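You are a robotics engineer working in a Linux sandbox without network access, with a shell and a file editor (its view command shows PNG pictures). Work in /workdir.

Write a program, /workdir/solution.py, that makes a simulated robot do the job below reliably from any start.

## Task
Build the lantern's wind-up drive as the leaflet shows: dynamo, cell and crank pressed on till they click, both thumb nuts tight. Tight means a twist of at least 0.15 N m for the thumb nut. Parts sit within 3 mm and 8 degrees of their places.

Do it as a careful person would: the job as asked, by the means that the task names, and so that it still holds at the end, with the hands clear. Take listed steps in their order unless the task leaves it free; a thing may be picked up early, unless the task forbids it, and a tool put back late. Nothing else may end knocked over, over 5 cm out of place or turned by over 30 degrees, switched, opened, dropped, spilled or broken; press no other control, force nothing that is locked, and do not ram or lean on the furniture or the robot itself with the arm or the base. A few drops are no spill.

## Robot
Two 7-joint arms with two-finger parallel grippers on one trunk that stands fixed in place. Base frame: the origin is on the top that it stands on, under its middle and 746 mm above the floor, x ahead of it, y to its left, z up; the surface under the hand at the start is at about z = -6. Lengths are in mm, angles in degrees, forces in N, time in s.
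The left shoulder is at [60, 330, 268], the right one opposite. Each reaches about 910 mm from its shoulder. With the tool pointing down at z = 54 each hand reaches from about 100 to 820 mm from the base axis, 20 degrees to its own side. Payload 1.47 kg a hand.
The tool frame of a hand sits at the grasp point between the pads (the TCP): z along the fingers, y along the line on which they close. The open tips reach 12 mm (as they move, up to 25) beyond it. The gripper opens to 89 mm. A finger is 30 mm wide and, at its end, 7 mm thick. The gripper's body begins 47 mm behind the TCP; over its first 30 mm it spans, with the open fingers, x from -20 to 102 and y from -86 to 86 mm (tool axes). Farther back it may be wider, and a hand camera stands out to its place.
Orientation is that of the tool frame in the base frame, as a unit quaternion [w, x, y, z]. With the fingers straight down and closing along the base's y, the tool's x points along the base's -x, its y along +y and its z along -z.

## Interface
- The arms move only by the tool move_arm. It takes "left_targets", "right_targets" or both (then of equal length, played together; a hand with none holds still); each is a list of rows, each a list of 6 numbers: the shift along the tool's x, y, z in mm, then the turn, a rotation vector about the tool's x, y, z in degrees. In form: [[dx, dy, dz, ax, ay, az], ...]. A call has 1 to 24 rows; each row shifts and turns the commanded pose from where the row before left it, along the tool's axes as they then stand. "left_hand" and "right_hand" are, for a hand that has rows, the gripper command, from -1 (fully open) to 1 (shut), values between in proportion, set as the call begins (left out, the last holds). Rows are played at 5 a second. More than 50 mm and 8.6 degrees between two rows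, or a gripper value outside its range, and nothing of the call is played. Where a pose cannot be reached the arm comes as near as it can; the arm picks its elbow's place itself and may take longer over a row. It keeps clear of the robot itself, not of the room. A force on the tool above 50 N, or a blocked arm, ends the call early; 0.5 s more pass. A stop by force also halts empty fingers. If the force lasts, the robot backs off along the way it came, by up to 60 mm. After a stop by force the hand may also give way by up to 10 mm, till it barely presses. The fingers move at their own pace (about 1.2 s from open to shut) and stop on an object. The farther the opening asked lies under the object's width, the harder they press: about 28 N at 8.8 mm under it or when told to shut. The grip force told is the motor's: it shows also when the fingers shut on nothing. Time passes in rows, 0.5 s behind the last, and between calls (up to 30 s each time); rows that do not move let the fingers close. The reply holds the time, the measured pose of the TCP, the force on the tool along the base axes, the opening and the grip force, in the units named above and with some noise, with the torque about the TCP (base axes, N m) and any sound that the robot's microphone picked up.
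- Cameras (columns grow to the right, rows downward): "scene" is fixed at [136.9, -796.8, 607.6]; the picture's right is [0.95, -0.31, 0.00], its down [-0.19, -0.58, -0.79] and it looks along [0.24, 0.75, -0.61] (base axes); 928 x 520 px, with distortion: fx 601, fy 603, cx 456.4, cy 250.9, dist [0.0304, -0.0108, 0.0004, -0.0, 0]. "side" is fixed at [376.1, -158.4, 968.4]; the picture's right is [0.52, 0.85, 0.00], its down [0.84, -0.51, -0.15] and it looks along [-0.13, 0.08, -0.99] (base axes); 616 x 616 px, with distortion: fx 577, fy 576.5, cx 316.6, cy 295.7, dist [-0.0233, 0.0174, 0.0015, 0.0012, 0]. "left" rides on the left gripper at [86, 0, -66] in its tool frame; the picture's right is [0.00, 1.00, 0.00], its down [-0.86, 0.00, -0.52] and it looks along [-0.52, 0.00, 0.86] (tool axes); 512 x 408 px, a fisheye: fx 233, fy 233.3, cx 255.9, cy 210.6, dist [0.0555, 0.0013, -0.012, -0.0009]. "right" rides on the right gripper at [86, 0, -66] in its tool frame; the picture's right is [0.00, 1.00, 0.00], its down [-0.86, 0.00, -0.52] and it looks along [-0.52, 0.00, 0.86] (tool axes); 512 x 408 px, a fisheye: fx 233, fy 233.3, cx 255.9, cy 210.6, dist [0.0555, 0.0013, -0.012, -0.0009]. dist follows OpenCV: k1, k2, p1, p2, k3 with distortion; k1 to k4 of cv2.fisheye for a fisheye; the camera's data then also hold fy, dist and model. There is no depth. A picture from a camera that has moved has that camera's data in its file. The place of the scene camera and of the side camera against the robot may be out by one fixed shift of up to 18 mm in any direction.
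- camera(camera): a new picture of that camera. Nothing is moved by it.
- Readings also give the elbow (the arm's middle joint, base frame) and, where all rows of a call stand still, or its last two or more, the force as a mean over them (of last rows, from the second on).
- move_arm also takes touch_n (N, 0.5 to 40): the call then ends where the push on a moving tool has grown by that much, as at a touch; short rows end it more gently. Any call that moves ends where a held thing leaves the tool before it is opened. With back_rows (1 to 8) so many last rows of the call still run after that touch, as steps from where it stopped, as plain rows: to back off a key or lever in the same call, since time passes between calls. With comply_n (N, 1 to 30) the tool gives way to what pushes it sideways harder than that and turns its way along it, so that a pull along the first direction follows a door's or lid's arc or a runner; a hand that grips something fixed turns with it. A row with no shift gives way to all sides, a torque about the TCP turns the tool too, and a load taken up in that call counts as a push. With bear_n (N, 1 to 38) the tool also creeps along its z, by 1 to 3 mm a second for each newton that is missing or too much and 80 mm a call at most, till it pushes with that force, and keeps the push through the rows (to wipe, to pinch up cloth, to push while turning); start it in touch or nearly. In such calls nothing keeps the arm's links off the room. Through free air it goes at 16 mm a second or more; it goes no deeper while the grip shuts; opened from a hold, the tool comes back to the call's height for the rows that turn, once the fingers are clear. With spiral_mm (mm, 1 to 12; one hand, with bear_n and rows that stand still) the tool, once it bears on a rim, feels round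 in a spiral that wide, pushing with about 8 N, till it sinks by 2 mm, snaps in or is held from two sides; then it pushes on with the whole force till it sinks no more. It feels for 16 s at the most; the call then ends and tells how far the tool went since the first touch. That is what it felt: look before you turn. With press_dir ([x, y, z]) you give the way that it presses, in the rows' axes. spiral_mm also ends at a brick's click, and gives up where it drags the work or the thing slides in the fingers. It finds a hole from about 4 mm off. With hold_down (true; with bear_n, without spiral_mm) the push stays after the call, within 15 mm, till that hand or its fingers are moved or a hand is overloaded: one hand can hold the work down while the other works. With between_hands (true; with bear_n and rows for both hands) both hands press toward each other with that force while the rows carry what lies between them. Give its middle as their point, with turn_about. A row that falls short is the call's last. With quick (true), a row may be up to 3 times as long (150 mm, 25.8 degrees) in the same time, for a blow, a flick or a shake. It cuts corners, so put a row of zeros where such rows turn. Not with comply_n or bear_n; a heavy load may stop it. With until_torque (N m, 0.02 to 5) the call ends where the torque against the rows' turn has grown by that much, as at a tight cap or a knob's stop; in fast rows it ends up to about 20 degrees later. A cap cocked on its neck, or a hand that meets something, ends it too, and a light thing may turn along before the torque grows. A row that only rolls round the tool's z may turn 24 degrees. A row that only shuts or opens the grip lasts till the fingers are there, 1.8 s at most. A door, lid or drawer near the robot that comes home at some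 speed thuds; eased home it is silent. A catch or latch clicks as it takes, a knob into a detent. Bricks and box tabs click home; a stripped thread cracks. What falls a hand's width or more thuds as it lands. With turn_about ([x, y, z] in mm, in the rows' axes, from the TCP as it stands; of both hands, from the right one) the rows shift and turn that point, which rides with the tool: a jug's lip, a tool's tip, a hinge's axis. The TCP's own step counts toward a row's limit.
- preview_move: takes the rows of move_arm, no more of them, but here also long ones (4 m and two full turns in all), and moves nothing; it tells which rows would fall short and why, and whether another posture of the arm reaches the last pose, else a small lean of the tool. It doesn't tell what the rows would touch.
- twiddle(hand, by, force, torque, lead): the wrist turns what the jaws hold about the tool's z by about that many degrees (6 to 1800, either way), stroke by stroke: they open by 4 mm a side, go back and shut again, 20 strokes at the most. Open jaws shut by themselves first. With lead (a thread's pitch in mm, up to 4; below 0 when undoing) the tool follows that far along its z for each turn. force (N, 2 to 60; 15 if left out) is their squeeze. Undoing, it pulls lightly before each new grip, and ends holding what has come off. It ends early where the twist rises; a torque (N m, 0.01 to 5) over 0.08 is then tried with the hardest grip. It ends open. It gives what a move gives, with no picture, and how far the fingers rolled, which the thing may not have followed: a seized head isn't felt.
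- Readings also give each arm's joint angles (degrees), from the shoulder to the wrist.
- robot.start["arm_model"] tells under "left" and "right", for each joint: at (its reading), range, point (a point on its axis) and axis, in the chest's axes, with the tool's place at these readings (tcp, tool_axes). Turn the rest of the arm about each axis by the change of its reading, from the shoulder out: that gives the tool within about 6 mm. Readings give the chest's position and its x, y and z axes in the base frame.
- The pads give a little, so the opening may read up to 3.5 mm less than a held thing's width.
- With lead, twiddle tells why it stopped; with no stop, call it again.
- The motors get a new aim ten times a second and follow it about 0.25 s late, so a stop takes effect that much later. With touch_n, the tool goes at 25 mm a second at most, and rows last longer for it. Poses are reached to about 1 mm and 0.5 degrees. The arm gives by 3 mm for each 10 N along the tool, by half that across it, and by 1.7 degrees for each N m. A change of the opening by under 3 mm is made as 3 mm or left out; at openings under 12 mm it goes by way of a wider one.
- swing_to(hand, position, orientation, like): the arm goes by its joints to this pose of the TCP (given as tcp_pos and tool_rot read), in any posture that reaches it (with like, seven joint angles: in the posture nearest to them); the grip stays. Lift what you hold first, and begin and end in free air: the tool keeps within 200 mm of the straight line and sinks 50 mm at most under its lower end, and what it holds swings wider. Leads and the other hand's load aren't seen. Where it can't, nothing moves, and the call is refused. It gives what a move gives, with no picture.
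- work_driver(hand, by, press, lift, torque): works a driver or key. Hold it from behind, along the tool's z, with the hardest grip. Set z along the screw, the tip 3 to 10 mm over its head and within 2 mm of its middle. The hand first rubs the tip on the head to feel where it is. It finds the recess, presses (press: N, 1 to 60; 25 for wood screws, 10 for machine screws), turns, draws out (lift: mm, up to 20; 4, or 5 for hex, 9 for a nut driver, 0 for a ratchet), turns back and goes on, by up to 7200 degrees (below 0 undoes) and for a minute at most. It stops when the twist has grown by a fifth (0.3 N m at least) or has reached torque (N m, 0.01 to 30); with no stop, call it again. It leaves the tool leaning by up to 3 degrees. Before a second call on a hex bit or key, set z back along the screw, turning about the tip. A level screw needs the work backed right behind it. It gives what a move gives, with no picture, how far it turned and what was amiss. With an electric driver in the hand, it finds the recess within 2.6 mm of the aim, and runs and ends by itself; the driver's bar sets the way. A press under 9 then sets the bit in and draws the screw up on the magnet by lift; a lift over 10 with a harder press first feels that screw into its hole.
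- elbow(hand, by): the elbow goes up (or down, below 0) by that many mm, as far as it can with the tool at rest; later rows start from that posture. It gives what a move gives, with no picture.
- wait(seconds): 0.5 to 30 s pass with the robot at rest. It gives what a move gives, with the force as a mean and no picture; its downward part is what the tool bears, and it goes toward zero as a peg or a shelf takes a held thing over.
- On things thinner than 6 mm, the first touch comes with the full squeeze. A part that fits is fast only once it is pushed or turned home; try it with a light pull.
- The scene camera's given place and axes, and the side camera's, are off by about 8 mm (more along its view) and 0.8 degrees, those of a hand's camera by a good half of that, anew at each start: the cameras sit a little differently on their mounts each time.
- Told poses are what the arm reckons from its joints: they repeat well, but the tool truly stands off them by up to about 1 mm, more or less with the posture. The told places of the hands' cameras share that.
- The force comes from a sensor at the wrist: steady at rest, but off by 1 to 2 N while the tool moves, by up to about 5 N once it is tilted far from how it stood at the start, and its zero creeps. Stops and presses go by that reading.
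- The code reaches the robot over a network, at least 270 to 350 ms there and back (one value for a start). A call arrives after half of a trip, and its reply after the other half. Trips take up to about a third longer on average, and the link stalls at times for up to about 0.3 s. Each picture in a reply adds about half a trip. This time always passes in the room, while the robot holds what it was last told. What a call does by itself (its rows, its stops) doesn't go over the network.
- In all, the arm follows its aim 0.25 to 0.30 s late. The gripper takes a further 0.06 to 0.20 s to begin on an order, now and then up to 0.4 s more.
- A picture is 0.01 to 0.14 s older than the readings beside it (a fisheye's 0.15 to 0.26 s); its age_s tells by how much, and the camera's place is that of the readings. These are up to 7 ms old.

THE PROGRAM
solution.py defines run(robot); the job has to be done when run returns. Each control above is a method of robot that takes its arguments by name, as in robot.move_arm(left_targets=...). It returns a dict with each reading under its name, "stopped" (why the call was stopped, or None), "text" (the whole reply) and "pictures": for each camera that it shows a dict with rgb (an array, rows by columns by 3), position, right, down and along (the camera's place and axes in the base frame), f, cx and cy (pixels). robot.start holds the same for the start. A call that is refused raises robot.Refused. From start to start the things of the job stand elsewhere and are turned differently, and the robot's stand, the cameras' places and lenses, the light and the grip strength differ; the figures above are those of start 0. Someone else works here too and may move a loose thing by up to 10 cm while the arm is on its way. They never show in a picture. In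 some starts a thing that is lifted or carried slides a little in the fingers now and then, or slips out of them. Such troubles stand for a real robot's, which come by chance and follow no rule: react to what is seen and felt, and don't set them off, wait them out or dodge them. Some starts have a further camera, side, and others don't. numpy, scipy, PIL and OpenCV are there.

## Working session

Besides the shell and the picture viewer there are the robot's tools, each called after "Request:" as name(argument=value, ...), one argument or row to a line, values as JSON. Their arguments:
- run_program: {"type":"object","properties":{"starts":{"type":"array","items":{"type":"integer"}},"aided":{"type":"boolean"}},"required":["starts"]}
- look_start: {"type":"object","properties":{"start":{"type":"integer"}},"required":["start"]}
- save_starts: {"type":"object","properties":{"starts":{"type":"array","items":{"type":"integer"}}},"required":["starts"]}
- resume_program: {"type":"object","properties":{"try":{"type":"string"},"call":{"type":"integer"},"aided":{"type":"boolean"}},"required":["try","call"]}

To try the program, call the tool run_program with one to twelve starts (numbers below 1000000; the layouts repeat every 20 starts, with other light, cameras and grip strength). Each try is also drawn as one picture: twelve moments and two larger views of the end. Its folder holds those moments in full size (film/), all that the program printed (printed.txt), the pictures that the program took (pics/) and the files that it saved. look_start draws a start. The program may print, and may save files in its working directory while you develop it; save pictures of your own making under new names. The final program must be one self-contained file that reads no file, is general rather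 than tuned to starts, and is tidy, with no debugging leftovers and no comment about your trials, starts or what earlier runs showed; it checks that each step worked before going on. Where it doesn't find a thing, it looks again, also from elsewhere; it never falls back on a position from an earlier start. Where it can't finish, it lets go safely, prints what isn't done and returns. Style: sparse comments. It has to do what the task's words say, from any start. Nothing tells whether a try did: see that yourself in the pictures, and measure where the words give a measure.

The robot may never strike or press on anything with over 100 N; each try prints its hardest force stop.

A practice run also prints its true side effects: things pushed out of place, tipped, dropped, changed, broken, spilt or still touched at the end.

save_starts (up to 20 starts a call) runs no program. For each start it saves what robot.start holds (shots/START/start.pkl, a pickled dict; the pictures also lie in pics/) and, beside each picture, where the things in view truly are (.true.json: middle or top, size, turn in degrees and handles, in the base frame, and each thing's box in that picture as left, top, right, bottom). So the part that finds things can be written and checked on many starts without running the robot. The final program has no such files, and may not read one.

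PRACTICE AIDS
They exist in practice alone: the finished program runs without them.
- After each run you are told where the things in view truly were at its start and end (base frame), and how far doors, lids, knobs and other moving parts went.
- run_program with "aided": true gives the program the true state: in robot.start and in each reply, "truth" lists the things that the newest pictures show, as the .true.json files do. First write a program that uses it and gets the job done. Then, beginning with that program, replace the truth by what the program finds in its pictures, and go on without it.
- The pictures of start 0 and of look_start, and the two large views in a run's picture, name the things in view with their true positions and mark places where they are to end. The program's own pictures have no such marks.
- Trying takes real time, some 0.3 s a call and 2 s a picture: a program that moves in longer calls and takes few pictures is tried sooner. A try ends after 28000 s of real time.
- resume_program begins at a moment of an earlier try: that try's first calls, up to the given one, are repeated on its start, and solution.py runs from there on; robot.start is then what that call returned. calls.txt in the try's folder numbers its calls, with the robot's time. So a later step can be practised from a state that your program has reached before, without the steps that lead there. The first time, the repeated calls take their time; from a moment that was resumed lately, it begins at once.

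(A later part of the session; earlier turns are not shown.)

```bash
cd /workdir && cat src/f_find.py src/g_scene.py
```

```text
# ---------------------------------------------------------------- finding parts

class Patch:
    """Maps of a view around a point: edges in eight directions, then the paints of a kind."""

    def __init__(self, view, kind, centre, reach, slack):
        self.view, self.kind, self.centre = view, kind, centre
        self.ring = apply(align(Z, centre - view.eye), [turn(Z, a)[:3, 0] for a in np.arange(16) * 22.5]) * (kind.radius + 3)
        scale = view.scale(centre)
        half = int(1.25 * scale * (kind.radius + 1.8 * reach)) + 6
        self.corner, self.size = np.round(view.project(centre)) - half, 2 * half + 1
        uv = np.stack(np.meshgrid(np.arange(self.size), np.arange(self.size)), -1).astype(np.float32)
        maps = edge_maps(sample(view.img, uv + self.corner), slack * scale, kind.rough * scale)
        self.maps = np.array(maps + [view.paint(name, uv + self.corner) for name in kind.paints], np.float32).ravel()

    def index(self, uv):
        return np.round(uv).astype(int) @ [1, self.size]

    def scores(self, T, offsets, solids):
        """Edge and paint agreement of the kind at T, for each shift of T."""
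        view, kind = self.view, self.kind
        moves = self.index(view.project(self.centre + offsets) - view.project(self.centre))

        def total(layers, uv):
            at = self.index(uv - self.corner) + layers * self.size ** 2
            return self.maps.take(at[:, None] + moves, mode="clip").sum(0)

        _, uv, normals = view.outline(kind.shape, T, kind.radius / 8, solids)
        edges = (total(edge_layers(normals), uv) - 0.1 * len(uv)) / 60
        P, pieces, area = kind.faces(apply(inv(T), view.eye))
        shown = view.sees(apply(T, P), solids)
        inside = total(8 + pieces[shown], view.project(apply(T, P[shown]))) * area / kind.area
        ring = self.ring + apply(T, kind.middle)
        ring = ring[view.sees(ring, solids) & (kind.colour != "steel")]
        outside = (total(8 + kind.paints.index(kind.colour), view.project(ring)) + len(ring)) / 32
        return edges + 0.6 * (inside - outside)


def nudged(kind, T, x):
    return shift(x[:3]) @ about(apply(T, kind.middle), spin(x[3:6])) @ T


def fit_part(views, kind, T, solids, spread=(4, 4, 4, 15, 15, 15), reaches=(4, 3, 2, 1.5)):
    """Each view may stand a little off its told place."""
    def poses(x):
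        pose = nudged(kind, T, x)
        return [shift(own) @ pose for own in x[6:].reshape(-1, 3)]

    spread = list(spread) + [0.1] * 3 * len(views)
    return nudged(kind, T, fit_edges(views, kind.shape, poses, spread, reaches, solids, kind.rough))


def match_part(views, kind, centre, solids, space, reach=10.0):
    """The pose of the kind near the centre that suits all views best: (score, pose)."""
    def unsupported(T):
        low = space.room(apply(T, kind.points[::3]), 18).min()
        return 0.05 * max(-low - 3, 0) + 0.02 * np.clip(low - 8, 0, 10) + 0.15 * (T[2, 2] < -0.6)

    slack = max(2.0, reach / 6)
    axis = np.arange(-reach, reach + 0.1, slack)
    offsets = np.array([o for o in itertools.product(axis, repeat=3) if norm(o) < 1.2 * reach])
    patches = [Patch(view, kind, centre, reach, slack) for view in views]
    rough = []
    for R in kind.attitudes:
        T = shift(centre) @ R @ shift(-kind.middle)
        score = np.mean([patch.scores(T, offsets, solids) for patch in patches], 0)
        T = shift(offsets[score.argmax()]) @ T
        rough.append((score.max() - unsupported(T), T))
    patches = [Patch(view, kind, centre, reach, 0.8) for view in views]
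    fits = [fit_part(views, kind, T, solids) for _, T in sorted(rough, key=lambda r: -r[0])[:8]]
    return max(((np.mean([patch.scores(T, np.zeros((1, 3)), solids) for patch in patches]) - unsupported(T), T)
                for T in fits), key=lambda f: f[0])


def is_rod(kind, T):
    """Whether the part is an axle that lies or leans."""
    return kind is AXLE and abs(T[2, 2]) < 0.98


def glint(views, centres, ways, solids):
    """For each lying axle, how clearly a pale grey streak runs along it and stops at its ends."""
    along, across = np.arange(-44, 45, 2.0), np.array([-4.5, -3.5, -2.5, 0, 2.5, 3.5, 4.5])
    P, inside = centres[:, None] + along[:, None] * ways[:, None], np.abs(along) < AXLE.height / 2
    streak = shown = 0
    for view in views:
        uv = view.project(P[:, :, None] + across[:, None] * unit(np.cross(ways, view.eye - centres))[:, None, None])
        blue = np.log(ndimage.gaussian_filter1d(sample(view.img, uv)[..., 2], 0.8, axis=1) + 5)
        ridge = blue[..., 3] - np.maximum(blue[..., :3].min(-1), blue[..., 4:].min(-1))
        seen, grey = view.sees(P + 3 * Z, solids), ramp(view.colours(uv[:, :, 3])[0], 0.45, 0.15)
        streak, shown = streak + seen * grey * np.tanh(np.maximum(ridge - 0.03, 0) / 0.2), shown + seen
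    on, *ends = (streak[:, part].sum(1) / (shown[:, part].sum(1) + 0.3 * part.sum())
                 for part in (inside, ~inside & (along < 0), ~inside & (along > 0)))
    return on - 0.5 * sum(ends)


def match_rod(views, T, solids, space):
    """The pose near T of a lying axle, with something under each of its halves: (score, pose)."""
    rng, halves = np.random.default_rng(0), np.outer([-1, 1], np.arange(0, 33, 4.0))[..., None]
    best = apply(T, [[0 * Z, AXLE.height * Z]])
    for spread in (8, 6, 4, 3, 2, 1.5, 1, 0.5):
        moves = rng.normal(0, 1, (250, 1, 3)) + rng.normal(0, [1, 1, 2], (250, 2, 3)) + rng.normal(0, 2, (250, 1, 1)) * T[:3, 2]
        tries = np.vstack([best, rng.choice(best, 250) + rng.uniform(0, 0.8 * spread, (250, 1, 1)) * moves])
        centres, ways = tries.mean(1), unit(tries[:, 1] - tries[:, 0])
        gaps = space.room(centres[:, None, None] + halves * ways[:, None, None], 20).min(2) - AXLE.width / 2
        scores = glint(views, centres + Z, ways, solids) - 0.04 * np.abs(np.minimum(gaps, 2 + 0.2 * gaps)).sum(1)
        best = tries[np.argsort(-scores)[:8]]
    return scores.max(), shift(best[0].mean(0)) @ align(Z, best[0, 1] - best[0, 0]) @ shift(-AXLE.middle)


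def match_outline(views, kind, T, solids, space):
    """The pose near T of a bare steel part: (score, pose)."""
    def agreement(T, hiding=()):
        return mean_score(views, kind.shape, T, [*solids, *hiding])

    def best_fit(T, play, rest=lambda kind, T: T):
        guesses = T, *likely_slides(views, kind.shape, T, solids, 10, yaws=(0,) if kind is AXLE else np.linspace(-7, 7, 15))
        return max((rest(kind, fit_part(views, kind, guess, solids, (3, 3, play, play, play, 3))) for guess in guesses),
                   key=agreement)

    if is_rod(kind, T):
        return match_rod(views, T, solids, space)
    if kind is AXLE:
        T = best_fit(T, 1)
        return agreement(T), T
    # Shadows blur the height, so a pose on the ground is preferred.
    free, T = best_fit(T, 4), best_fit(space.settled(kind, T), 0.01, space.settled)
    if agreement(free) > agreement(T) + 0.15 and abs(space.room(apply(free, kind.points), 9).min()) < 3:
        T = free
    T = max(T, T @ turn(Z, 180), key=agreement)
    # Edges that run on past the ends, or have red between them, are the frame's or the board's.
    beyond = max(agreement(T @ shift(way * X), [(kind.shape, T)]) for way in (25, -25))
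    red = np.mean([view.colours(view.project(apply(T, kind.points[::5])))[0] > 0.45 for view in views])
    return agreement(T) - beyond - 0.6 * red, T


def match_edge(views, kind, ends, solids, space):
    """The pose of a bar that has a long side on an edge: (score, pose)."""
    line, spare = shift(ends.mean(0)) @ align(Z, ends[1] - ends[0]), kind.radius - norm(ends[1] - ends[0]) / 2
    poses = [line @ turn(Z, roll) @ shift(0, kind.width / 2 - 1, slide) @ turn(Y, 90) @ shift(-kind.middle)
             for roll, slide in itertools.product(range(0, 360, 12), (0, -spare, spare))]
    best = max(poses, key=lambda T: mean_score(views, kind.shape, T, solids, 0.6))
    return match_outline(views, kind, best, solids, space)


def straight_edges(view, level, solids):
    """The ends of the straight edges that a view shows, thrown onto a level."""
    corner = np.array([*view.eye[:2] - 300, level])
    P = corner + np.stack(np.meshgrid(np.arange(600), np.arange(600), [0]), -1)[:, :, 0]
    found = cv2.createLineSegmentDetector().detect(sample(view.img, view.project(P)).mean(-1).astype(np.uint8))[0]
    edges = corner + np.reshape([] if found is None else found, (-1, 2, 2)) @ [X, Y]
    return [ends for ends in edges if norm(ends[1] - ends[0]) > 25 and view.sees(np.linspace(*ends, 8), solids, 2).sum() > 4]


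def distinct(options, count):
    """The best few of (merit, place, clue) that lie apart."""
    places = []
    for _, place, clue in sorted(options, key=lambda option: -option[0]):
        if len(places) < count and all(norm(place - other) > 8 for other in places):
            places.append(place)
            yield place, clue


def lying_axles(views, space, solids):
    """Poses along the straight edges of single views that have a glint beside them."""
    found = []
    for view in views:
        poses = np.reshape([shift(ends.mean(0) + aside * unit(np.cross(Z, ends[1] - ends[0])))
                            @ align(Z, ends[1] - ends[0]) @ shift(0, 0, end * (AXLE.height - norm(ends[1] - ends[0])) / 2)
                            for ends in straight_edges(view, space.board[2, 3] + 7, solids)
                            for aside, end in itertools.product((-2.5, -1, 1, 2.5), (-1, 1))], (-1, 4, 4))
        scores = glint([view], poses[:, :3, 3], poses[:, :3, 2], solids)
        found += [(score, T[:3, 3], T @ shift(-AXLE.middle)) for score, T in zip(scores, poses) if score > 0.12]
    return distinct(found, 8)


def standing_axles(views, near, space):
    """Upright poses on the ground about a place at which all views show the sides and the top of an axle."""
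    grid = np.stack(np.meshgrid(*[np.arange(-70, 70, 1.25)] * 2, [8]), -1).reshape(-1, 3)
    feet = grid + [*near[:2], space.board[2, 3]]
    feet = (feet - space.falls(feet)[:, None] * Z)[space.room(feet + 50 * Z, 9) > 8, None]
    tops, rim, scores = feet + AXLE.height * Z, np.array([3 * turn(Z, a)[:3, 0] for a in range(0, 360, 45)]), 1.0
    for view in views:
        P, side = feet + np.outer(range(24, 66, 4), Z), 3 * unit(np.cross(Z, view.eye - feet))
        sides, caps = view.project(np.stack([P - side, P + side])), view.project(tops + rim)
        scores *= view.on_edge(sides, sides[1] - sides[0]).mean((0, 2)) * view.on_edge(caps, caps - view.project(tops)).mean(1)
    return distinct([(scores[i], feet[i, 0] + AXLE.middle, shift(feet[i, 0])) for i in np.argsort(-scores)[:200]], 2)


def plate_edges(views, space, solids):
    """Straight edges on the ground or on things that two views agree on, those of the plate's length first."""
    sights = [(view.eye, *ends - view.eye) for view in views for ends in straight_edges(view, space.board[2, 3] + 12, solids)]
    eyes, rays = np.split(np.reshape(sights, (-1, 3, 3)), [1], 1)
    normals, found = unit(np.cross(rays[:, :1], rays[:, 1:])), []
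    for eye, ray, normal in zip(eyes, rays, normals):
        with np.errstate(all="ignore"):
            mine = eye + ray * (((eyes - eye) * normals).sum(2) / (ray * normals).sum(2))[..., None]
            theirs = eyes + rays * (((eye - eyes) * normal).sum(2) / (rays * normal).sum(2))[..., None]
            doubts = np.minimum(norm(mine - theirs).sum(1), norm(mine - theirs[:, ::-1]).sum(1))
            doubts += np.abs(norm(mine[:, 1] - mine[:, 0]) - 2 * PLATE.radius)
        likely = (doubts < 1.4 * PLATE.radius) & (np.abs(normals[:, 0] @ normal[0]) < 0.98)
        found += [(-doubt, ends.mean(0), ends) for doubt, ends in zip(doubts[likely], mine[likely])
                  if -5 < space.room(ends, 30).min() < 30]
    return distinct(found, 15)


def painted_places(views, kind, space, solids, decoys):
    """Places on the ground or on things where several views agree on the kind's paint, the clearest first."""
    cell, most = 4.0, {DYNAMO: 30, NUT: 20, CELL: 20}.get(kind, 13)
    grid = np.meshgrid(np.arange(-480, 481, cell), np.arange(-360, 250, cell), np.arange(0, 90, 9.0))
    grid = apply(space.board, np.stack(grid, -1))
    near = (space.room(grid, most) < most) & (space.leaflet_gap(grid) > -3)
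    P = grid[near]
    votes = np.array([np.maximum(view.paint(kind.colour, view.project(P)), 0) for view in views])
    shown = np.tile(votes.max(0) > 0.05, (len(views), 1))
    for view, ok in zip(views, shown):
        feet = view.eye + (P[ok] - view.eye) * (space.board[2, 3] - view.eye[2]) / (P[ok] - view.eye)[:, 2:]
        ok[ok] = view.sees(P[ok], solids, 0.0) & view.sees(feet, decoys, 5.0)
    heat, blur = np.zeros(near.shape), (4.5 if kind.colour == "brass" else 0.33 * kind.radius) / cell
    heat[near] = (votes * shown).sum(0) / (shown.sum(0) + 1)
    heat = ndimage.gaussian_filter(heat, (blur, blur, 0))
    heat -= ndimage.gaussian_filter(heat, (4 * blur, 4 * blur, 0))
    while heat.max() > 0.09:
        best = grid[np.unravel_index(heat.argmax(), heat.shape)]
        heat[norm((grid - best)[..., :2]) < kind.radius + 8] = 0
        yield best, best


def telling_views(views, point, solids, count=4):
    """A few near views that see the point from different sides."""
    ring = point + 10 * np.array([X, Y, -X, -Y, Z])
    left, chosen = [view for view in views if view.sees(ring, solids).sum() > 3], []
    while left and len(chosen) < count:
        chosen.append(max(left, key=lambda view: view.scale(point) * min(
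            [35] + [angle(view.eye - point, other.eye - point) for other in chosen])))
        left.remove(chosen[-1])
    return chosen


def capped(views, T):
    """The cell's pose, turned end for end if its silver cap shows at the other end."""
    disc, wrong = np.array(list(itertools.product((-3, 0, 3), (-3, 0, 3), [0]))), 0
    for view, end in itertools.product(views, (0, 1)):
        P, side = apply(T, disc + end * CELL.height * Z), 2 * end - 1
        wrong += side * max(side * unit(view.eye - P[4]) @ T[:3, 2] - 0.15, 0) * view.paint("green", view.project(P)).mean()
    return T @ about(CELL.middle, turn(X, 180)) if wrong > 0 else T


def fit_held(view, kind, held):
    """Where a part now sits between the pads, in tool axes."""
    x = fit_edges([view], kind.shape, lambda x: [view.tool @ shift(x) @ held], (0.3, 0.3, 0.03), (3, 2, 1.5, 1.5), (),
                  kind.rough, 1.0)
    return shift(x) @ held


# ---------------------------------------------------------------- what stands where

PARTS = (YELLOW, BLUE, WHITE, CELL, NUT, NUT, DYNAMO, CRANK, PLATE, AXLE, AXLE, AXLE)
LOOKALIKES = ({"yellow", "brass"}, {"white", "steel", "black"})
STATIONS = ((80, 60), (250, 40), (250, -140), (80, -190))
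FAR_STATIONS = ((380, -50), (330, 170), (220, -260), (0, -270), (0, -80))
FRAME_POINTS, HOLDER_POINTS = FRAME.surface(3.0), HOLDERS.surface(4.0)


class Thing:
    def __init__(self, kind, pose):
        self.kind, self.pose, self.seat = kind, pose, None

    @property
    def centre(self):
        return apply(self.pose, self.kind.middle)

    @property
    def solid(self):
        return self.kind.shape, self.pose

    @property
    def tilt(self):
        return angle(self.pose[:3, 2], Z)


class Scene(Mover):
    def __init__(self, robot):
        super().__init__(robot)
        self.cameras = {name: Camera(robot.start["pictures"][name]) for name in HANDS}
        self.frame = self.board = None
        self.things, self.duds, self.levels, self.last_seen, self.strictness = [], [], {}, {}, 1.0
        feet = [arm.shoulder for arm in self.arms.values()]
        self.body = Shape([(x, y, 66, -20, 400) for x, y, _ in feet] + [(0, 0, 52, -20, 90), (0, 0, 62, -20, 8)],
                          [(x - 90, x + 82, y - 82, y + 82, -20, 14) for x, y, _ in feet])
        self.body_points = Shape(boxes=self.body.boxes).surface(6.0)

    def fixtures(self):
        return [(HOLDERS, self.board), (LEAFLET, self.board @ LEAFLET_PLACE), (self.body, np.eye(4))]

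    def solids(self, but=None):
        return [(FRAME, self.frame), *self.fixtures(), *(thing.solid for thing in self.things if thing is not but)]

    def space(self, but=None):
        points = [apply(thing.pose, thing.kind.points) for thing in self.things if thing is not but]
        fixed = [apply(self.frame, FRAME_POINTS), apply(self.board, HOLDER_POINTS), self.body_points]
        return Space(self.board, self.frame, np.vstack(points + fixed))

    def set_frame(self, frame):
        for thing in self.things:
            if thing.seat:
                thing.pose = frame @ inv(self.frame) @ thing.pose
        self.frame = frame

    def use(self, arm):
        """Take heights as this arm reckons them."""
        lift = shift(0, 0, self.levels[arm.name] - self.board[2, 3])
        self.frame, self.board = lift @ self.frame, lift @ self.board
        for thing in self.things:
            thing.pose = lift @ thing.pose

    def arms_for(self, point):
        def bother(arm):
            far = norm(point[:2] - arm.shoulder[:2])
            return far + 5 * max(230 - far, 0) + 0.2 * norm(arm.pose[:3, 3] - point)
        return sorted(self.arms.values(), key=bother)

    def snap(self, arm):
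        pic = self.robot.camera(camera=arm.name)["pictures"][arm.name]
        self.robot.keep(self, arm, pic)  #dbg
        return View(pic, self.cameras[arm.name], arm.pose, arm.opening)

    def look(self, arm, point, size, views=(), wanted=None, at=None):
        self.go_see(arm, point, size, self.space(), [view.eye for view in views], self.solids(at), wanted)
        return self.snap(arm)

    def frame_in(self, view):
        for guess in spot_frame(view):
            frame = slid(guess, fit_edges([view], FRAME, lambda x: [slid(guess, x)], [10, 10, 10, 5], (8, 6, 4, 3, 2, 1.5),
                                          step=2.5))
            if edge_score(view, FRAME, frame)[1] > 0.27 * self.strictness:
                return frame
        return None

    def overviews(self):
        for arm in self.arms.values():
            yield View(self.robot.start["pictures"][arm.name], self.cameras[arm.name], arm.pose, arm.opening)
        afar = shift(2000, 0, 100)
        open_air = Space(afar, afar, np.zeros((0, 3)))
        for x, y in itertools.product((330, 470), (0, -200, 200)):
            arm = self.arms["left" if y > 0 else "right"]
            with contextlib.suppress(NoWay):
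                self.go(arm, shift(x, y, 310) @ DOWN, open_air)
            yield self.snap(arm)

    def find_frame(self):
        for view in self.overviews():
            self.frame = self.board = self.frame_in(view)
            if self.frame is not None:
                return
        raise Unseen("the frame is not to be seen")

    def side_of(self, arm):
        return 1 if arm.name == "right" else -1

    def calibrate(self, arm):
        """Circle the frame to learn how the camera sits on the hand."""
        side, views = self.side_of(arm), []
        for far, yaw, lean, ahead in ((320, 10, 0, 22), (190, 10, -20, 25), (170, 10, 20, 15), (190, 90, 0, 20),
                                      (190, 150, 0, 25)):
            T = turn(Z, heading(self.frame[:, 1]) - side * yaw) @ turn(Y, lean) @ DOWN
            eye = apply(self.frame, [0, 0, 30]) - (T @ turn(Y, -ahead))[:3, 2] * far
            with contextlib.suppress(NoWay):
                self.go(arm, placed(T, eye) @ shift(-CAMERA_AT), self.space())
                views.append(self.snap(arm))
        guess = next((frame for frame in map(self.frame_in, views) if frame is not None), None)
        if guess is None or len(views) < 3:
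            raise Unseen(f"the {arm.name} camera cannot be checked against the frame")
        self.frame = calibrate(views, guess)
        self.levels[arm.name] = self.frame[2, 3]
        balance(views[0], self.frame)
        self.robot.note('calib', arm.name, self.frame[:3, 3], heading(self.frame[:, 0]), views[0].camera.fix[:3, 3], [edge_score(v, FRAME, self.frame)[1] for v in views])  #dbg

    def feel_level(self, arm):
        """Touch the frame's floor: it fixes the camera's height better than pictures do."""
        spot = apply(self.frame, [10, -31, FLOOR + tip_reach(0)])
        T = shift(spot) @ turn(Z, heading(self.frame[:, 1]) + self.side_of(arm) * 90) @ DOWN
        arm.grip(0)
        self.go(arm, shift(0, 0, 8) @ T, self.space())
        touched = arm.follow([shift(0, 0, -4) @ T], 0.6, touch_n=3)
        arm.rest()
        error = arm.pose[2, 3] - spot[2]
        self.robot.note('level', arm.name, touched is not None, error)  #dbg
        arm.rise(40)
        if touched and abs(error) < 3.5:
            camera = self.cameras[arm.name]
            camera.fix = shift(-error * TOOL_Z_IN_CAMERA) @ camera.fix
            self.levels[arm.name] += error

    def set_board(self, board):
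        self.board = placed(board, [*board[:2, 3], self.frame[2, 3]])
        self.things = [Thing(kind, self.board @ shift(place)) for kind, place in STOCK]

    def survey(self):
        self.find_frame()
        self.set_board(self.frame)
        views = []
        for arm in self.arms.values():
            self.calibrate(arm)
            self.set_board(self.frame if norm(self.frame[:2, 3] - self.board[:2, 3]) < 18 else self.board)
            for x, y in STATIONS:
                with contextlib.suppress(NoWay):
                    views.append(self.look(arm, apply(self.board, [self.side_of(arm) * x, y, 0]), 90))
            self.feel_level(arm)
            self.use(arm)
        score, board = find_level(views, STOCKED_HOLDERS, self.board, [(FRAME, self.frame)], reach=14, yaw=3)
        self.robot.note('board', score, (inv(self.board) @ board)[:3, 3], heading((inv(self.board) @ board)[:, 0]))  #dbg
        self.set_board(board if score > 0.2 else self.board)
        self.identify(views)

    def missing(self):
        kinds = list(PARTS)
        for thing in self.things:
            if thing.kind in kinds:
                kinds.remove(thing.kind)
        return kinds

    def convincing(self, kind):
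        return self.strictness * {DYNAMO: 0.2, CRANK: 0.25, CELL: 0.35, AXLE: 0.3, PLATE: 0.3}.get(kind, 0.42)

    def candidates(self, views, kind):
        """Poses in which the views may show a part of the kind: (score, pose)."""
        space, solids = self.space(), self.solids() + [(FRAME_LABEL, self.frame)] * (kind.colour == "steel")
        if kind is AXLE:
            clues, match = list(lying_axles(views, space, solids)), match_outline
            near = telling_views(views, self.last_seen[kind], ())
            clues[3:3] = standing_axles(near, self.last_seen[kind], space) if len(near) > 1 else ()
        elif kind is PLATE:
            clues, match = plate_edges(views, space, solids), match_edge
        else:
            alike = next((paints for paints in LOOKALIKES if kind.colour in paints), {kind.colour})
            decoys = self.fixtures() + [thing.solid for thing in self.things if alike & set(thing.kind.paints)]
            clues = itertools.islice(painted_places(views, kind, space, solids, decoys), 6)
            match = functools.partial(match_part, reach=15.0)
        for place, clue in clues:
            near = telling_views(views, place, solids)
            if len(near) > 1 and sum(dud.kind is kind and norm(dud.centre - place) < 20 for dud in self.duds) < 2:
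                score, T = match(near, kind, clue, solids, space)
                if all(norm(thing.centre - apply(T, kind.middle)) > 10 for thing in self.things if thing.kind is kind):
                    yield score, T

    def identify(self, views):
        for kind in self.missing():
            best = (0.6 * self.convincing(kind), None)
            for match in self.candidates(views, kind):
                best = max(best, match, key=lambda m: m[0])
                if best[0] > self.convincing(kind):
                    break
            self.robot.note('identify', kind.name, best[0], best[1] is not None and (apply(best[1], kind.middle), angle(best[1][:3, 2], Z)))  #dbg
            if best[1] is not None:
                self.things.append(Thing(kind, self.rested(kind, best[1])))

    def lose(self, thing):
        self.things.remove(thing)
        self.last_seen[thing.kind] = thing.centre

    def forget(self, thing):
        self.lose(thing)
        self.duds.append(thing)

    def loose(self, kind):
        return [thing for thing in self.things if thing.kind is kind and not thing.seat]

    def search(self, kind):
        """Look about, from where it was last seen outwards, until a missing part of the kind shows."""
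        places = apply(self.board, [(side * x, y, 0) for x, y in STATIONS + FAR_STATIONS for side in (-1, 1)])
        near = np.array([*self.last_seen.get(kind, self.frame[:3, 3])[:2], self.board[2, 3]])
        known, views = len(self.loose(kind)), []
        for place in [near, near, near, *sorted(places, key=lambda place: norm(place - near))]:
            arm = self.arms_for(place)[0]
            self.use(arm)
            with contextlib.suppress(NoWay):
                self.open_to(arm, FULL_OPEN)
                views.append(self.look(arm, place, 80, views[-2:]))
                if len(views) % 3 == 0:
                    self.identify(views[-9:])
            if len(self.loose(kind)) > known:
                return
        self.duds.clear()
        raise Lost(f"no {kind.name} is to be seen")

    def open_to(self, arm, opening):
        if abs(arm.opening - opening) < 1.5:
            return
        space, sweep = self.space(), np.linspace(arm.opening, opening, 7)
        arm.rise(next((up for up in range(0, 120, 10) if min(space.hand_gap(shift(0, 0, up) @ arm.pose, *sweep)) > 5), 120))
        arm.grip(opening)

    def rested(self, kind, T):
        """The pose with what is left of a tilt taken out, if no step of the ground could cause it."""
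        centre = apply(T, kind.middle)
        if kind in (NUT, AXLE, PLATE) and T[2, 2] < 0:
            T = T @ about(kind.middle, turn(X, 180))
        axis = T[:3, 2]
        if angle(axis, Z) < (1.5 if kind in (AXLE, PLATE) else 150 / kind.radius):
            T = about(centre, align(axis, Z)) @ T
            low = self.space().height(apply(T, kind.points)).min()
            return shift(0, 0, -0.6 * low * (abs(low) < 2.5)) @ T
        if kind.round and abs(angle(axis, Z) - 90) < min(280 / kind.height, 10):
            return about(centre, align(axis, axis * [1, 1, 0])) @ T
        return T

    def inspect(self, arm, thing):
        """Fix a loose part's pose from close by; forget the part if it is not there."""
        kind, views = thing.kind, []
        level = unit(thing.pose[:3, 2] * [1, 1, 0])
        self.use(arm)
        self.open_to(arm, max(arm.opening, 30))
        for wanted in (level, None, -level) if kind is CELL and 45 < thing.tilt < 135 else (None,) * 3:
            views.append(self.look(arm, thing.centre, min(kind.radius, 45), views, wanted, thing))
        solids = self.solids(thing)
        if kind.colour == "steel":
            score, T = match_outline(views, kind, thing.pose, solids, self.space(thing))
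        else:
            score, T = match_part(views, kind, thing.centre, solids, self.space(thing))
        self.robot.note('inspect', kind.name, score, apply(T, kind.middle), angle(T[:3, 2], Z), apply(T, kind.middle) - thing.centre, self.space().height(apply(T, kind.points)).min())  #dbg
        if score < self.convincing(kind):
            self.forget(thing)
            raise Trouble(f"the {kind.name} is not where it was")
        thing.pose = self.rested(kind, capped(views, T) if kind is CELL else T)

    def track_frame(self, views, guesses=()):
        seated = [thing for thing in self.things if thing.seat]
        shape = COVERED_FRAME if any(thing.kind is PLATE for thing in seated) else FRAME
        riders = [(thing.kind.shape, inv(self.frame) @ thing.pose) for thing in seated if thing.kind is not PLATE]
        others = [thing.solid for thing in self.things if not thing.seat]
        score, frame = max((find_level(views, shape, placed(T, [*T[:2, 3], self.frame[2, 3]]), others, riders)
                            for T in (self.frame, *guesses)), key=lambda fit: fit[0])
        self.robot.note('frame', score, (inv(self.frame) @ frame)[:2, 3], heading((inv(self.frame) @ frame)[:, 0]))  #dbg
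        if score < 0.28 * self.strictness:
            raise Unseen("the frame is not where it was")
        self.set_frame(frame)

    def refind_frame(self, arm):
        views = []
        self.use(arm)
        self.open_to(arm, FULL_OPEN)
        for _ in range(4):
            views.append(self.look(arm, self.frame[:3, 3], 80, views))
            with contextlib.suppress(Unseen):
                return self.track_frame(views[-1:], spot_frame(views[-1]))
        raise Unseen("the frame is not to be seen")
```

```bash
cd /workdir && cat src/h_grasp.py
```

```text
# ---------------------------------------------------------------- grasps

LEANS = (-66, -57, -45, -33, -20, -10, 0, 10, 20, 33, 45, 57, 66)


class Grasp:
    """A tool pose in a part's axes, with the place between the pads that it closes on."""

    def __init__(self, cost, tool, point, width):
        self.cost, self.tool, self.point, self.width = cost, tool, np.array(point, float), width
        self.lean = angle(tool[:3, 2], -Z)


class Stance:
    """How an arm stands over a tool pose: posture, finger opening and the height it comes down from."""

    def __init__(self, cost, tool, joints, opening, rise):
        self.cost, self.tool, self.joints, self.opening, self.rise = cost, tool, joints, opening, rise
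        self.hover = shift(0, 0, rise) @ tool


class Plan:
    """A pick, and stances at the part's seat (direct) or at a free spot to set it down."""

    def __init__(self, arm, grasp, pick, places, direct, extra=0.0):
        def bother(place):
            return place.cost + np.abs(place.joints - pick.joints).max() / 250

        self.arm, self.grasp, self.pick, self.places, self.direct = arm, grasp, pick, sorted(places, key=bother), direct
        self.cost = grasp.cost + pick.cost + bother(self.places[0]) + extra


def cheapest_first(options):
    return sorted(filter(None, options), key=lambda option: option.cost)


def top_grasps(thing):
    """Grasps across an upright part; a leaning hand takes it with the low corner of its pads."""
    kind = thing.kind
    level = heading(thing.pose[2, :3]) if kind.round and thing.tilt > 1 else 0
    for yaw, lean, higher in itertools.product(range(0, 360, 15 if kind.round else 180), range(-30, 31, 10), (0, 1.2, 2.6)):
        aside = np.clip(0.5 * lean, -8, 8)
        height = kind.tips + higher + (15 - abs(aside)) * np.sin(np.radians(abs(lean)))
        tool = shift(0, 0, height) @ turn(Z, level + yaw) @ DOWN @ turn(Y, lean) @ shift(aside, 0, -tip_reach(kind.width))
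        slope = abs((thing.pose @ tool)[2, 1])
        yield Grasp(12 * slope + higher + abs(lean) / 10 + bool(lean), tool, Z * min(height + 4, kind.height), kind.width)


def slanted_grasps(thing, space):
    """Grasps with the pads upright and the hand leaning about them, each as deep as the ground allows."""
    kind, pose = thing.kind, thing.pose
    if kind is CRANK:
        holds = [(X, [16.5, 0, kind.waist], 53), (Z, [0, 0, 7.7], 15.5), (Y, [0, 0, 9], 20)]
    elif kind is PLATE:
        holds = [(Y, kind.middle, 30), (Z, kind.middle, 5)]
    else:
        yaws = heading(pose[2, :3]) + np.array([0, 45, 90, 135] if abs(pose[2, 2]) > 0.9 else [0, -12, 12])
        holds = [(turn(Z, yaw)[:3, 1], [0, 0, kind.waist], kind.width) for yaw in yaws] + [(Z, kind.middle, kind.height)]
    for (axis, point, width), sign in itertools.product(holds, (1, -1)):
        y = sign * pose[:3, :3] @ axis
        if abs(y[2]) > 0.55:
            continue
        R = np.eye(4)
        x = unit(np.cross(Z, y))
        R[:3, :3] = np.stack([x, y, np.cross(x, y)], 1)
        pads = Shape(boxes=finger_boxes(width)[:2] + finger_boxes(width + 8)[:2]).surface(8.0)
        for lean, aside in itertools.product(LEANS, range(-10, 11, 2)):
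            tool = placed(R @ turn(Y, lean), apply(pose, point)) @ shift(-aside, 0, -tip_reach(width))
            depths = np.arange(1.5, 12.1, 0.5)
            free = space.room(apply(tool, pads + depths[:, None, None] * Z), 2.5).min(1)
            depths = depths[np.minimum.accumulate(free) > 1.2]
            if len(depths):
                cost = 10 * abs(y[2]) + 12 / min(depths[-1], 15 - abs(aside)) + (lean / 60) ** 4 - 1
                yield Grasp(cost, inv(pose) @ tool @ shift(0, 0, depths[-1]), point, width)


def stand_ups(thing, grasp):
    """Attitudes in which the grasp can let go of the part over the origin: (cost, pose)."""
    kind, tool = thing.kind, thing.pose @ grasp.tool
    y = unit(tool[:3, 1] * [1, 1, 0])
    level = placed(align(tool[:3, 1], y) @ thing.pose, 0)
    tilt = heading([level[2, 2], np.cross(Z, level[:3, 2]) @ y])
    if abs(grasp.tool[2, 1]) > 0.5:
        ways = [(20.0, align(level[:3, 0], level[:3, 0] * [1, 1, 0]) @ level if not kind.round else level)]
    else:
        topple = np.degrees(np.arctan2(kind.width, kind.height))
        lefts = [(0, 0.0), (0.3 * topple, 50 / topple), (0.6 * topple, 130 / topple), (0.9 * topple, 12.0)]
        ways = [(cost, turn(y, sign * left - tilt) @ level) for left, cost in lefts + [(90, 20.0)] * (abs(tilt) > 60)
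                for sign in (1, -1) if left <= abs(tilt) + 10 and (sign * tilt >= 0 or abs(tilt) > 150)]
    corners = hand_shape(int(grasp.width), int(grasp.width) + 10).corners
    for cost, T in ways:
        T = shift(*-apply(T, kind.middle)[:2], -apply(T, kind.points)[:, 2].min()) @ T
        lean = angle((T @ grasp.tool)[:3, 2], -Z)
        fall = max(1.6 - apply(T @ grasp.tool, corners)[:, 2].min(), 0)
        if lean < 72 and fall < 9:
            yield cost + 0.5 * fall + (lean / 60) ** 4, shift(0, 0, fall) @ T


class Planner(Scene):
    def __init__(self, robot):
        super().__init__(robot)
        self.tried = []

    def stance(self, arm, T, width, space, slacks, rise):
        for slack in slacks:
            gaps = [space.hand_gap(T, width, width + slack)]
            if min(gaps[0]) > 0.85:
                gaps += [space.hand_gap(shift(0, 0, up) @ T, width, width + slack) for up in np.linspace(0, rise, 4)[1:]]
            if np.min(gaps) > 0.85:
                strain, joints = self.posture(arm, [shift(0, 0, rise) @ T, T], space)
                cost = strain + 0.4 * (slacks[0] - slack) + 0.4 * max(6 - min(gaps)[0], 0)
                return None if joints is None else Stance(cost, T, joints, width + slack, rise)
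        return None

    def pick_stance(self, arm, thing, grasp, space):
        T = thing.pose @ grasp.tool
        low = apply(T, hand_shape(int(grasp.width)).corners)[:, 2].min()
        rise = apply(thing.pose, thing.kind.points)[:, 2].max() - low + 12
        stance = self.stance(arm, T, grasp.width, space, (14, 9, 5), rise)
        for old in self.tried if stance else ():
            far, turned = norm(T[:3, 3] - old[:3, 3]), norm(rotvec(inv(old) @ T))
            stance.cost += 3 * (far < 15 and turned < 35) + 5 * (far < 4 and turned < 7)
        return stance

    def seat_stances(self, arm, seat, grasp, space):
        home, kind = self.frame @ seat.pose, seat.kind
        rise = next(up for up in np.arange(seat.depth + 9, 400, 2)
                    if all(space.gap(kind.shape, kind.points, shift(0, 0, z) @ home)[0] > 0.9 for z in (up - 8, up)))
        stances = cheapest_first(self.stance(arm, home @ turn(Z, yaw) @ grasp.tool, grasp.width, space, (9, 6), rise)
                                 for yaw in range(0, 360, 15 if kind.round else 360))
        for stance in stances:
            outwards = (self.frame[:3, 0] * seat.pose[0, 3]) @ stance.tool[:3, 0]
            stance.cost += (abs(seat.pose[0, 3]) - outwards) / 200
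        return stances

    def direct_plans(self, arm, thing, seat):
        kind, space, plans, places = thing.kind, self.space(thing), [], {}
        flat_axle = kind is AXLE and abs(thing.tilt - 90) < 1
        grasps = top_grasps(thing) if thing.tilt < 33 else slanted_grasps(thing, space) if flat_axle else ()
        for grasp in cheapest_first(grasps):
            if len(plans) > 5 and grasp.cost + 0.5 > min(plan.cost - plan.places[0].cost for plan in plans):
                break
            pick = grasp.lean < (1 if kind is NUT else 60) and self.pick_stance(arm, thing, grasp, space)
            alike = tuple(grasp.tool[2].round(2)) if kind.round else grasp
            if pick and alike not in places:
                places[alike] = self.seat_stances(arm, seat, grasp, space)
            if pick and places[alike]:
                plans.append(Plan(arm, grasp, pick, places[alike], True))
        return plans

    def free_spots(self, thing, space):
        spots = apply(self.board, list(itertools.product(range(-215, 216, 43), range(-160, 81, 40), [0])))
        room = np.array([norm(space.points[:, :2] - spot[:2]).min() for spot in spots]) - thing.kind.radius
        cost = np.maximum(45 - room, 0) / 10 + norm(spots - thing.centre) / 400 + np.maximum(290 - spots[:, 0], 0) / 50
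        return [(cost[i], spots[i]) for i in np.argsort(cost)[:8] if room[i] > 8]

    def regrasp_plans(self, arm, thing):
        """Ways to stand the part up on a free spot of the board."""
        space, plans, picks, tried = self.space(thing), [], {}, 0
        spots = self.free_spots(thing, space)
        grasps = [*(top_grasps(thing) if thing.tilt < 33 else ()), *(slanted_grasps(thing, space) if thing.tilt > 5 else ())]
        ways = [(grasp.cost + cost, grasp, T) for grasp in grasps for cost, T in stand_ups(thing, grasp)
                if thing.kind is not AXLE or abs(T[2, 2]) < 0.01]
        for cost, grasp, T in sorted(ways, key=lambda way: way[0]):
            bar = sorted([plan.cost for plan in plans] + [np.inf] * 3)[2]
            if cost + 1.5 > bar or tried > 16:
                break
            if grasp not in picks:
                picks[grasp] = self.pick_stance(arm, thing, grasp, space)
            if not picks[grasp] or cost + picks[grasp].cost + 1.5 > bar:
                continue
            tried, places = tried + 1, []
            for far, spot in spots:
                if len(places) > 2 and far + 1 > min(place.cost for place in places):
                    break
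                for place in cheapest_first(
                        self.stance(arm, shift(spot) @ turn(Z, yaw) @ T @ grasp.tool, grasp.width, space, (10,),
                                    thing.kind.height + 15) for yaw in range(0, 360, 30)):
                    place.cost += far
                    places.append(place)
            if places:
                plans.append(Plan(arm, grasp, picks[grasp], places, False, cost - grasp.cost + 4))
        return plans

    def plans(self, thing, seat, arms):
        """Ways to bring the part nearer to its seat, the best first; the first arm is preferred."""
        plans = []
        for direct, (rank, arm) in itertools.product((True, False), enumerate(arms)):
            if not plans or plans[0].cost > (2 if direct else 7) + 2 * rank:
                self.use(arm)
                for plan in self.direct_plans(arm, thing, seat) if direct else self.regrasp_plans(arm, thing):
                    plan.cost += 1.5 * rank
                    plans = cheapest_first(plans + [plan])
        return plans
```

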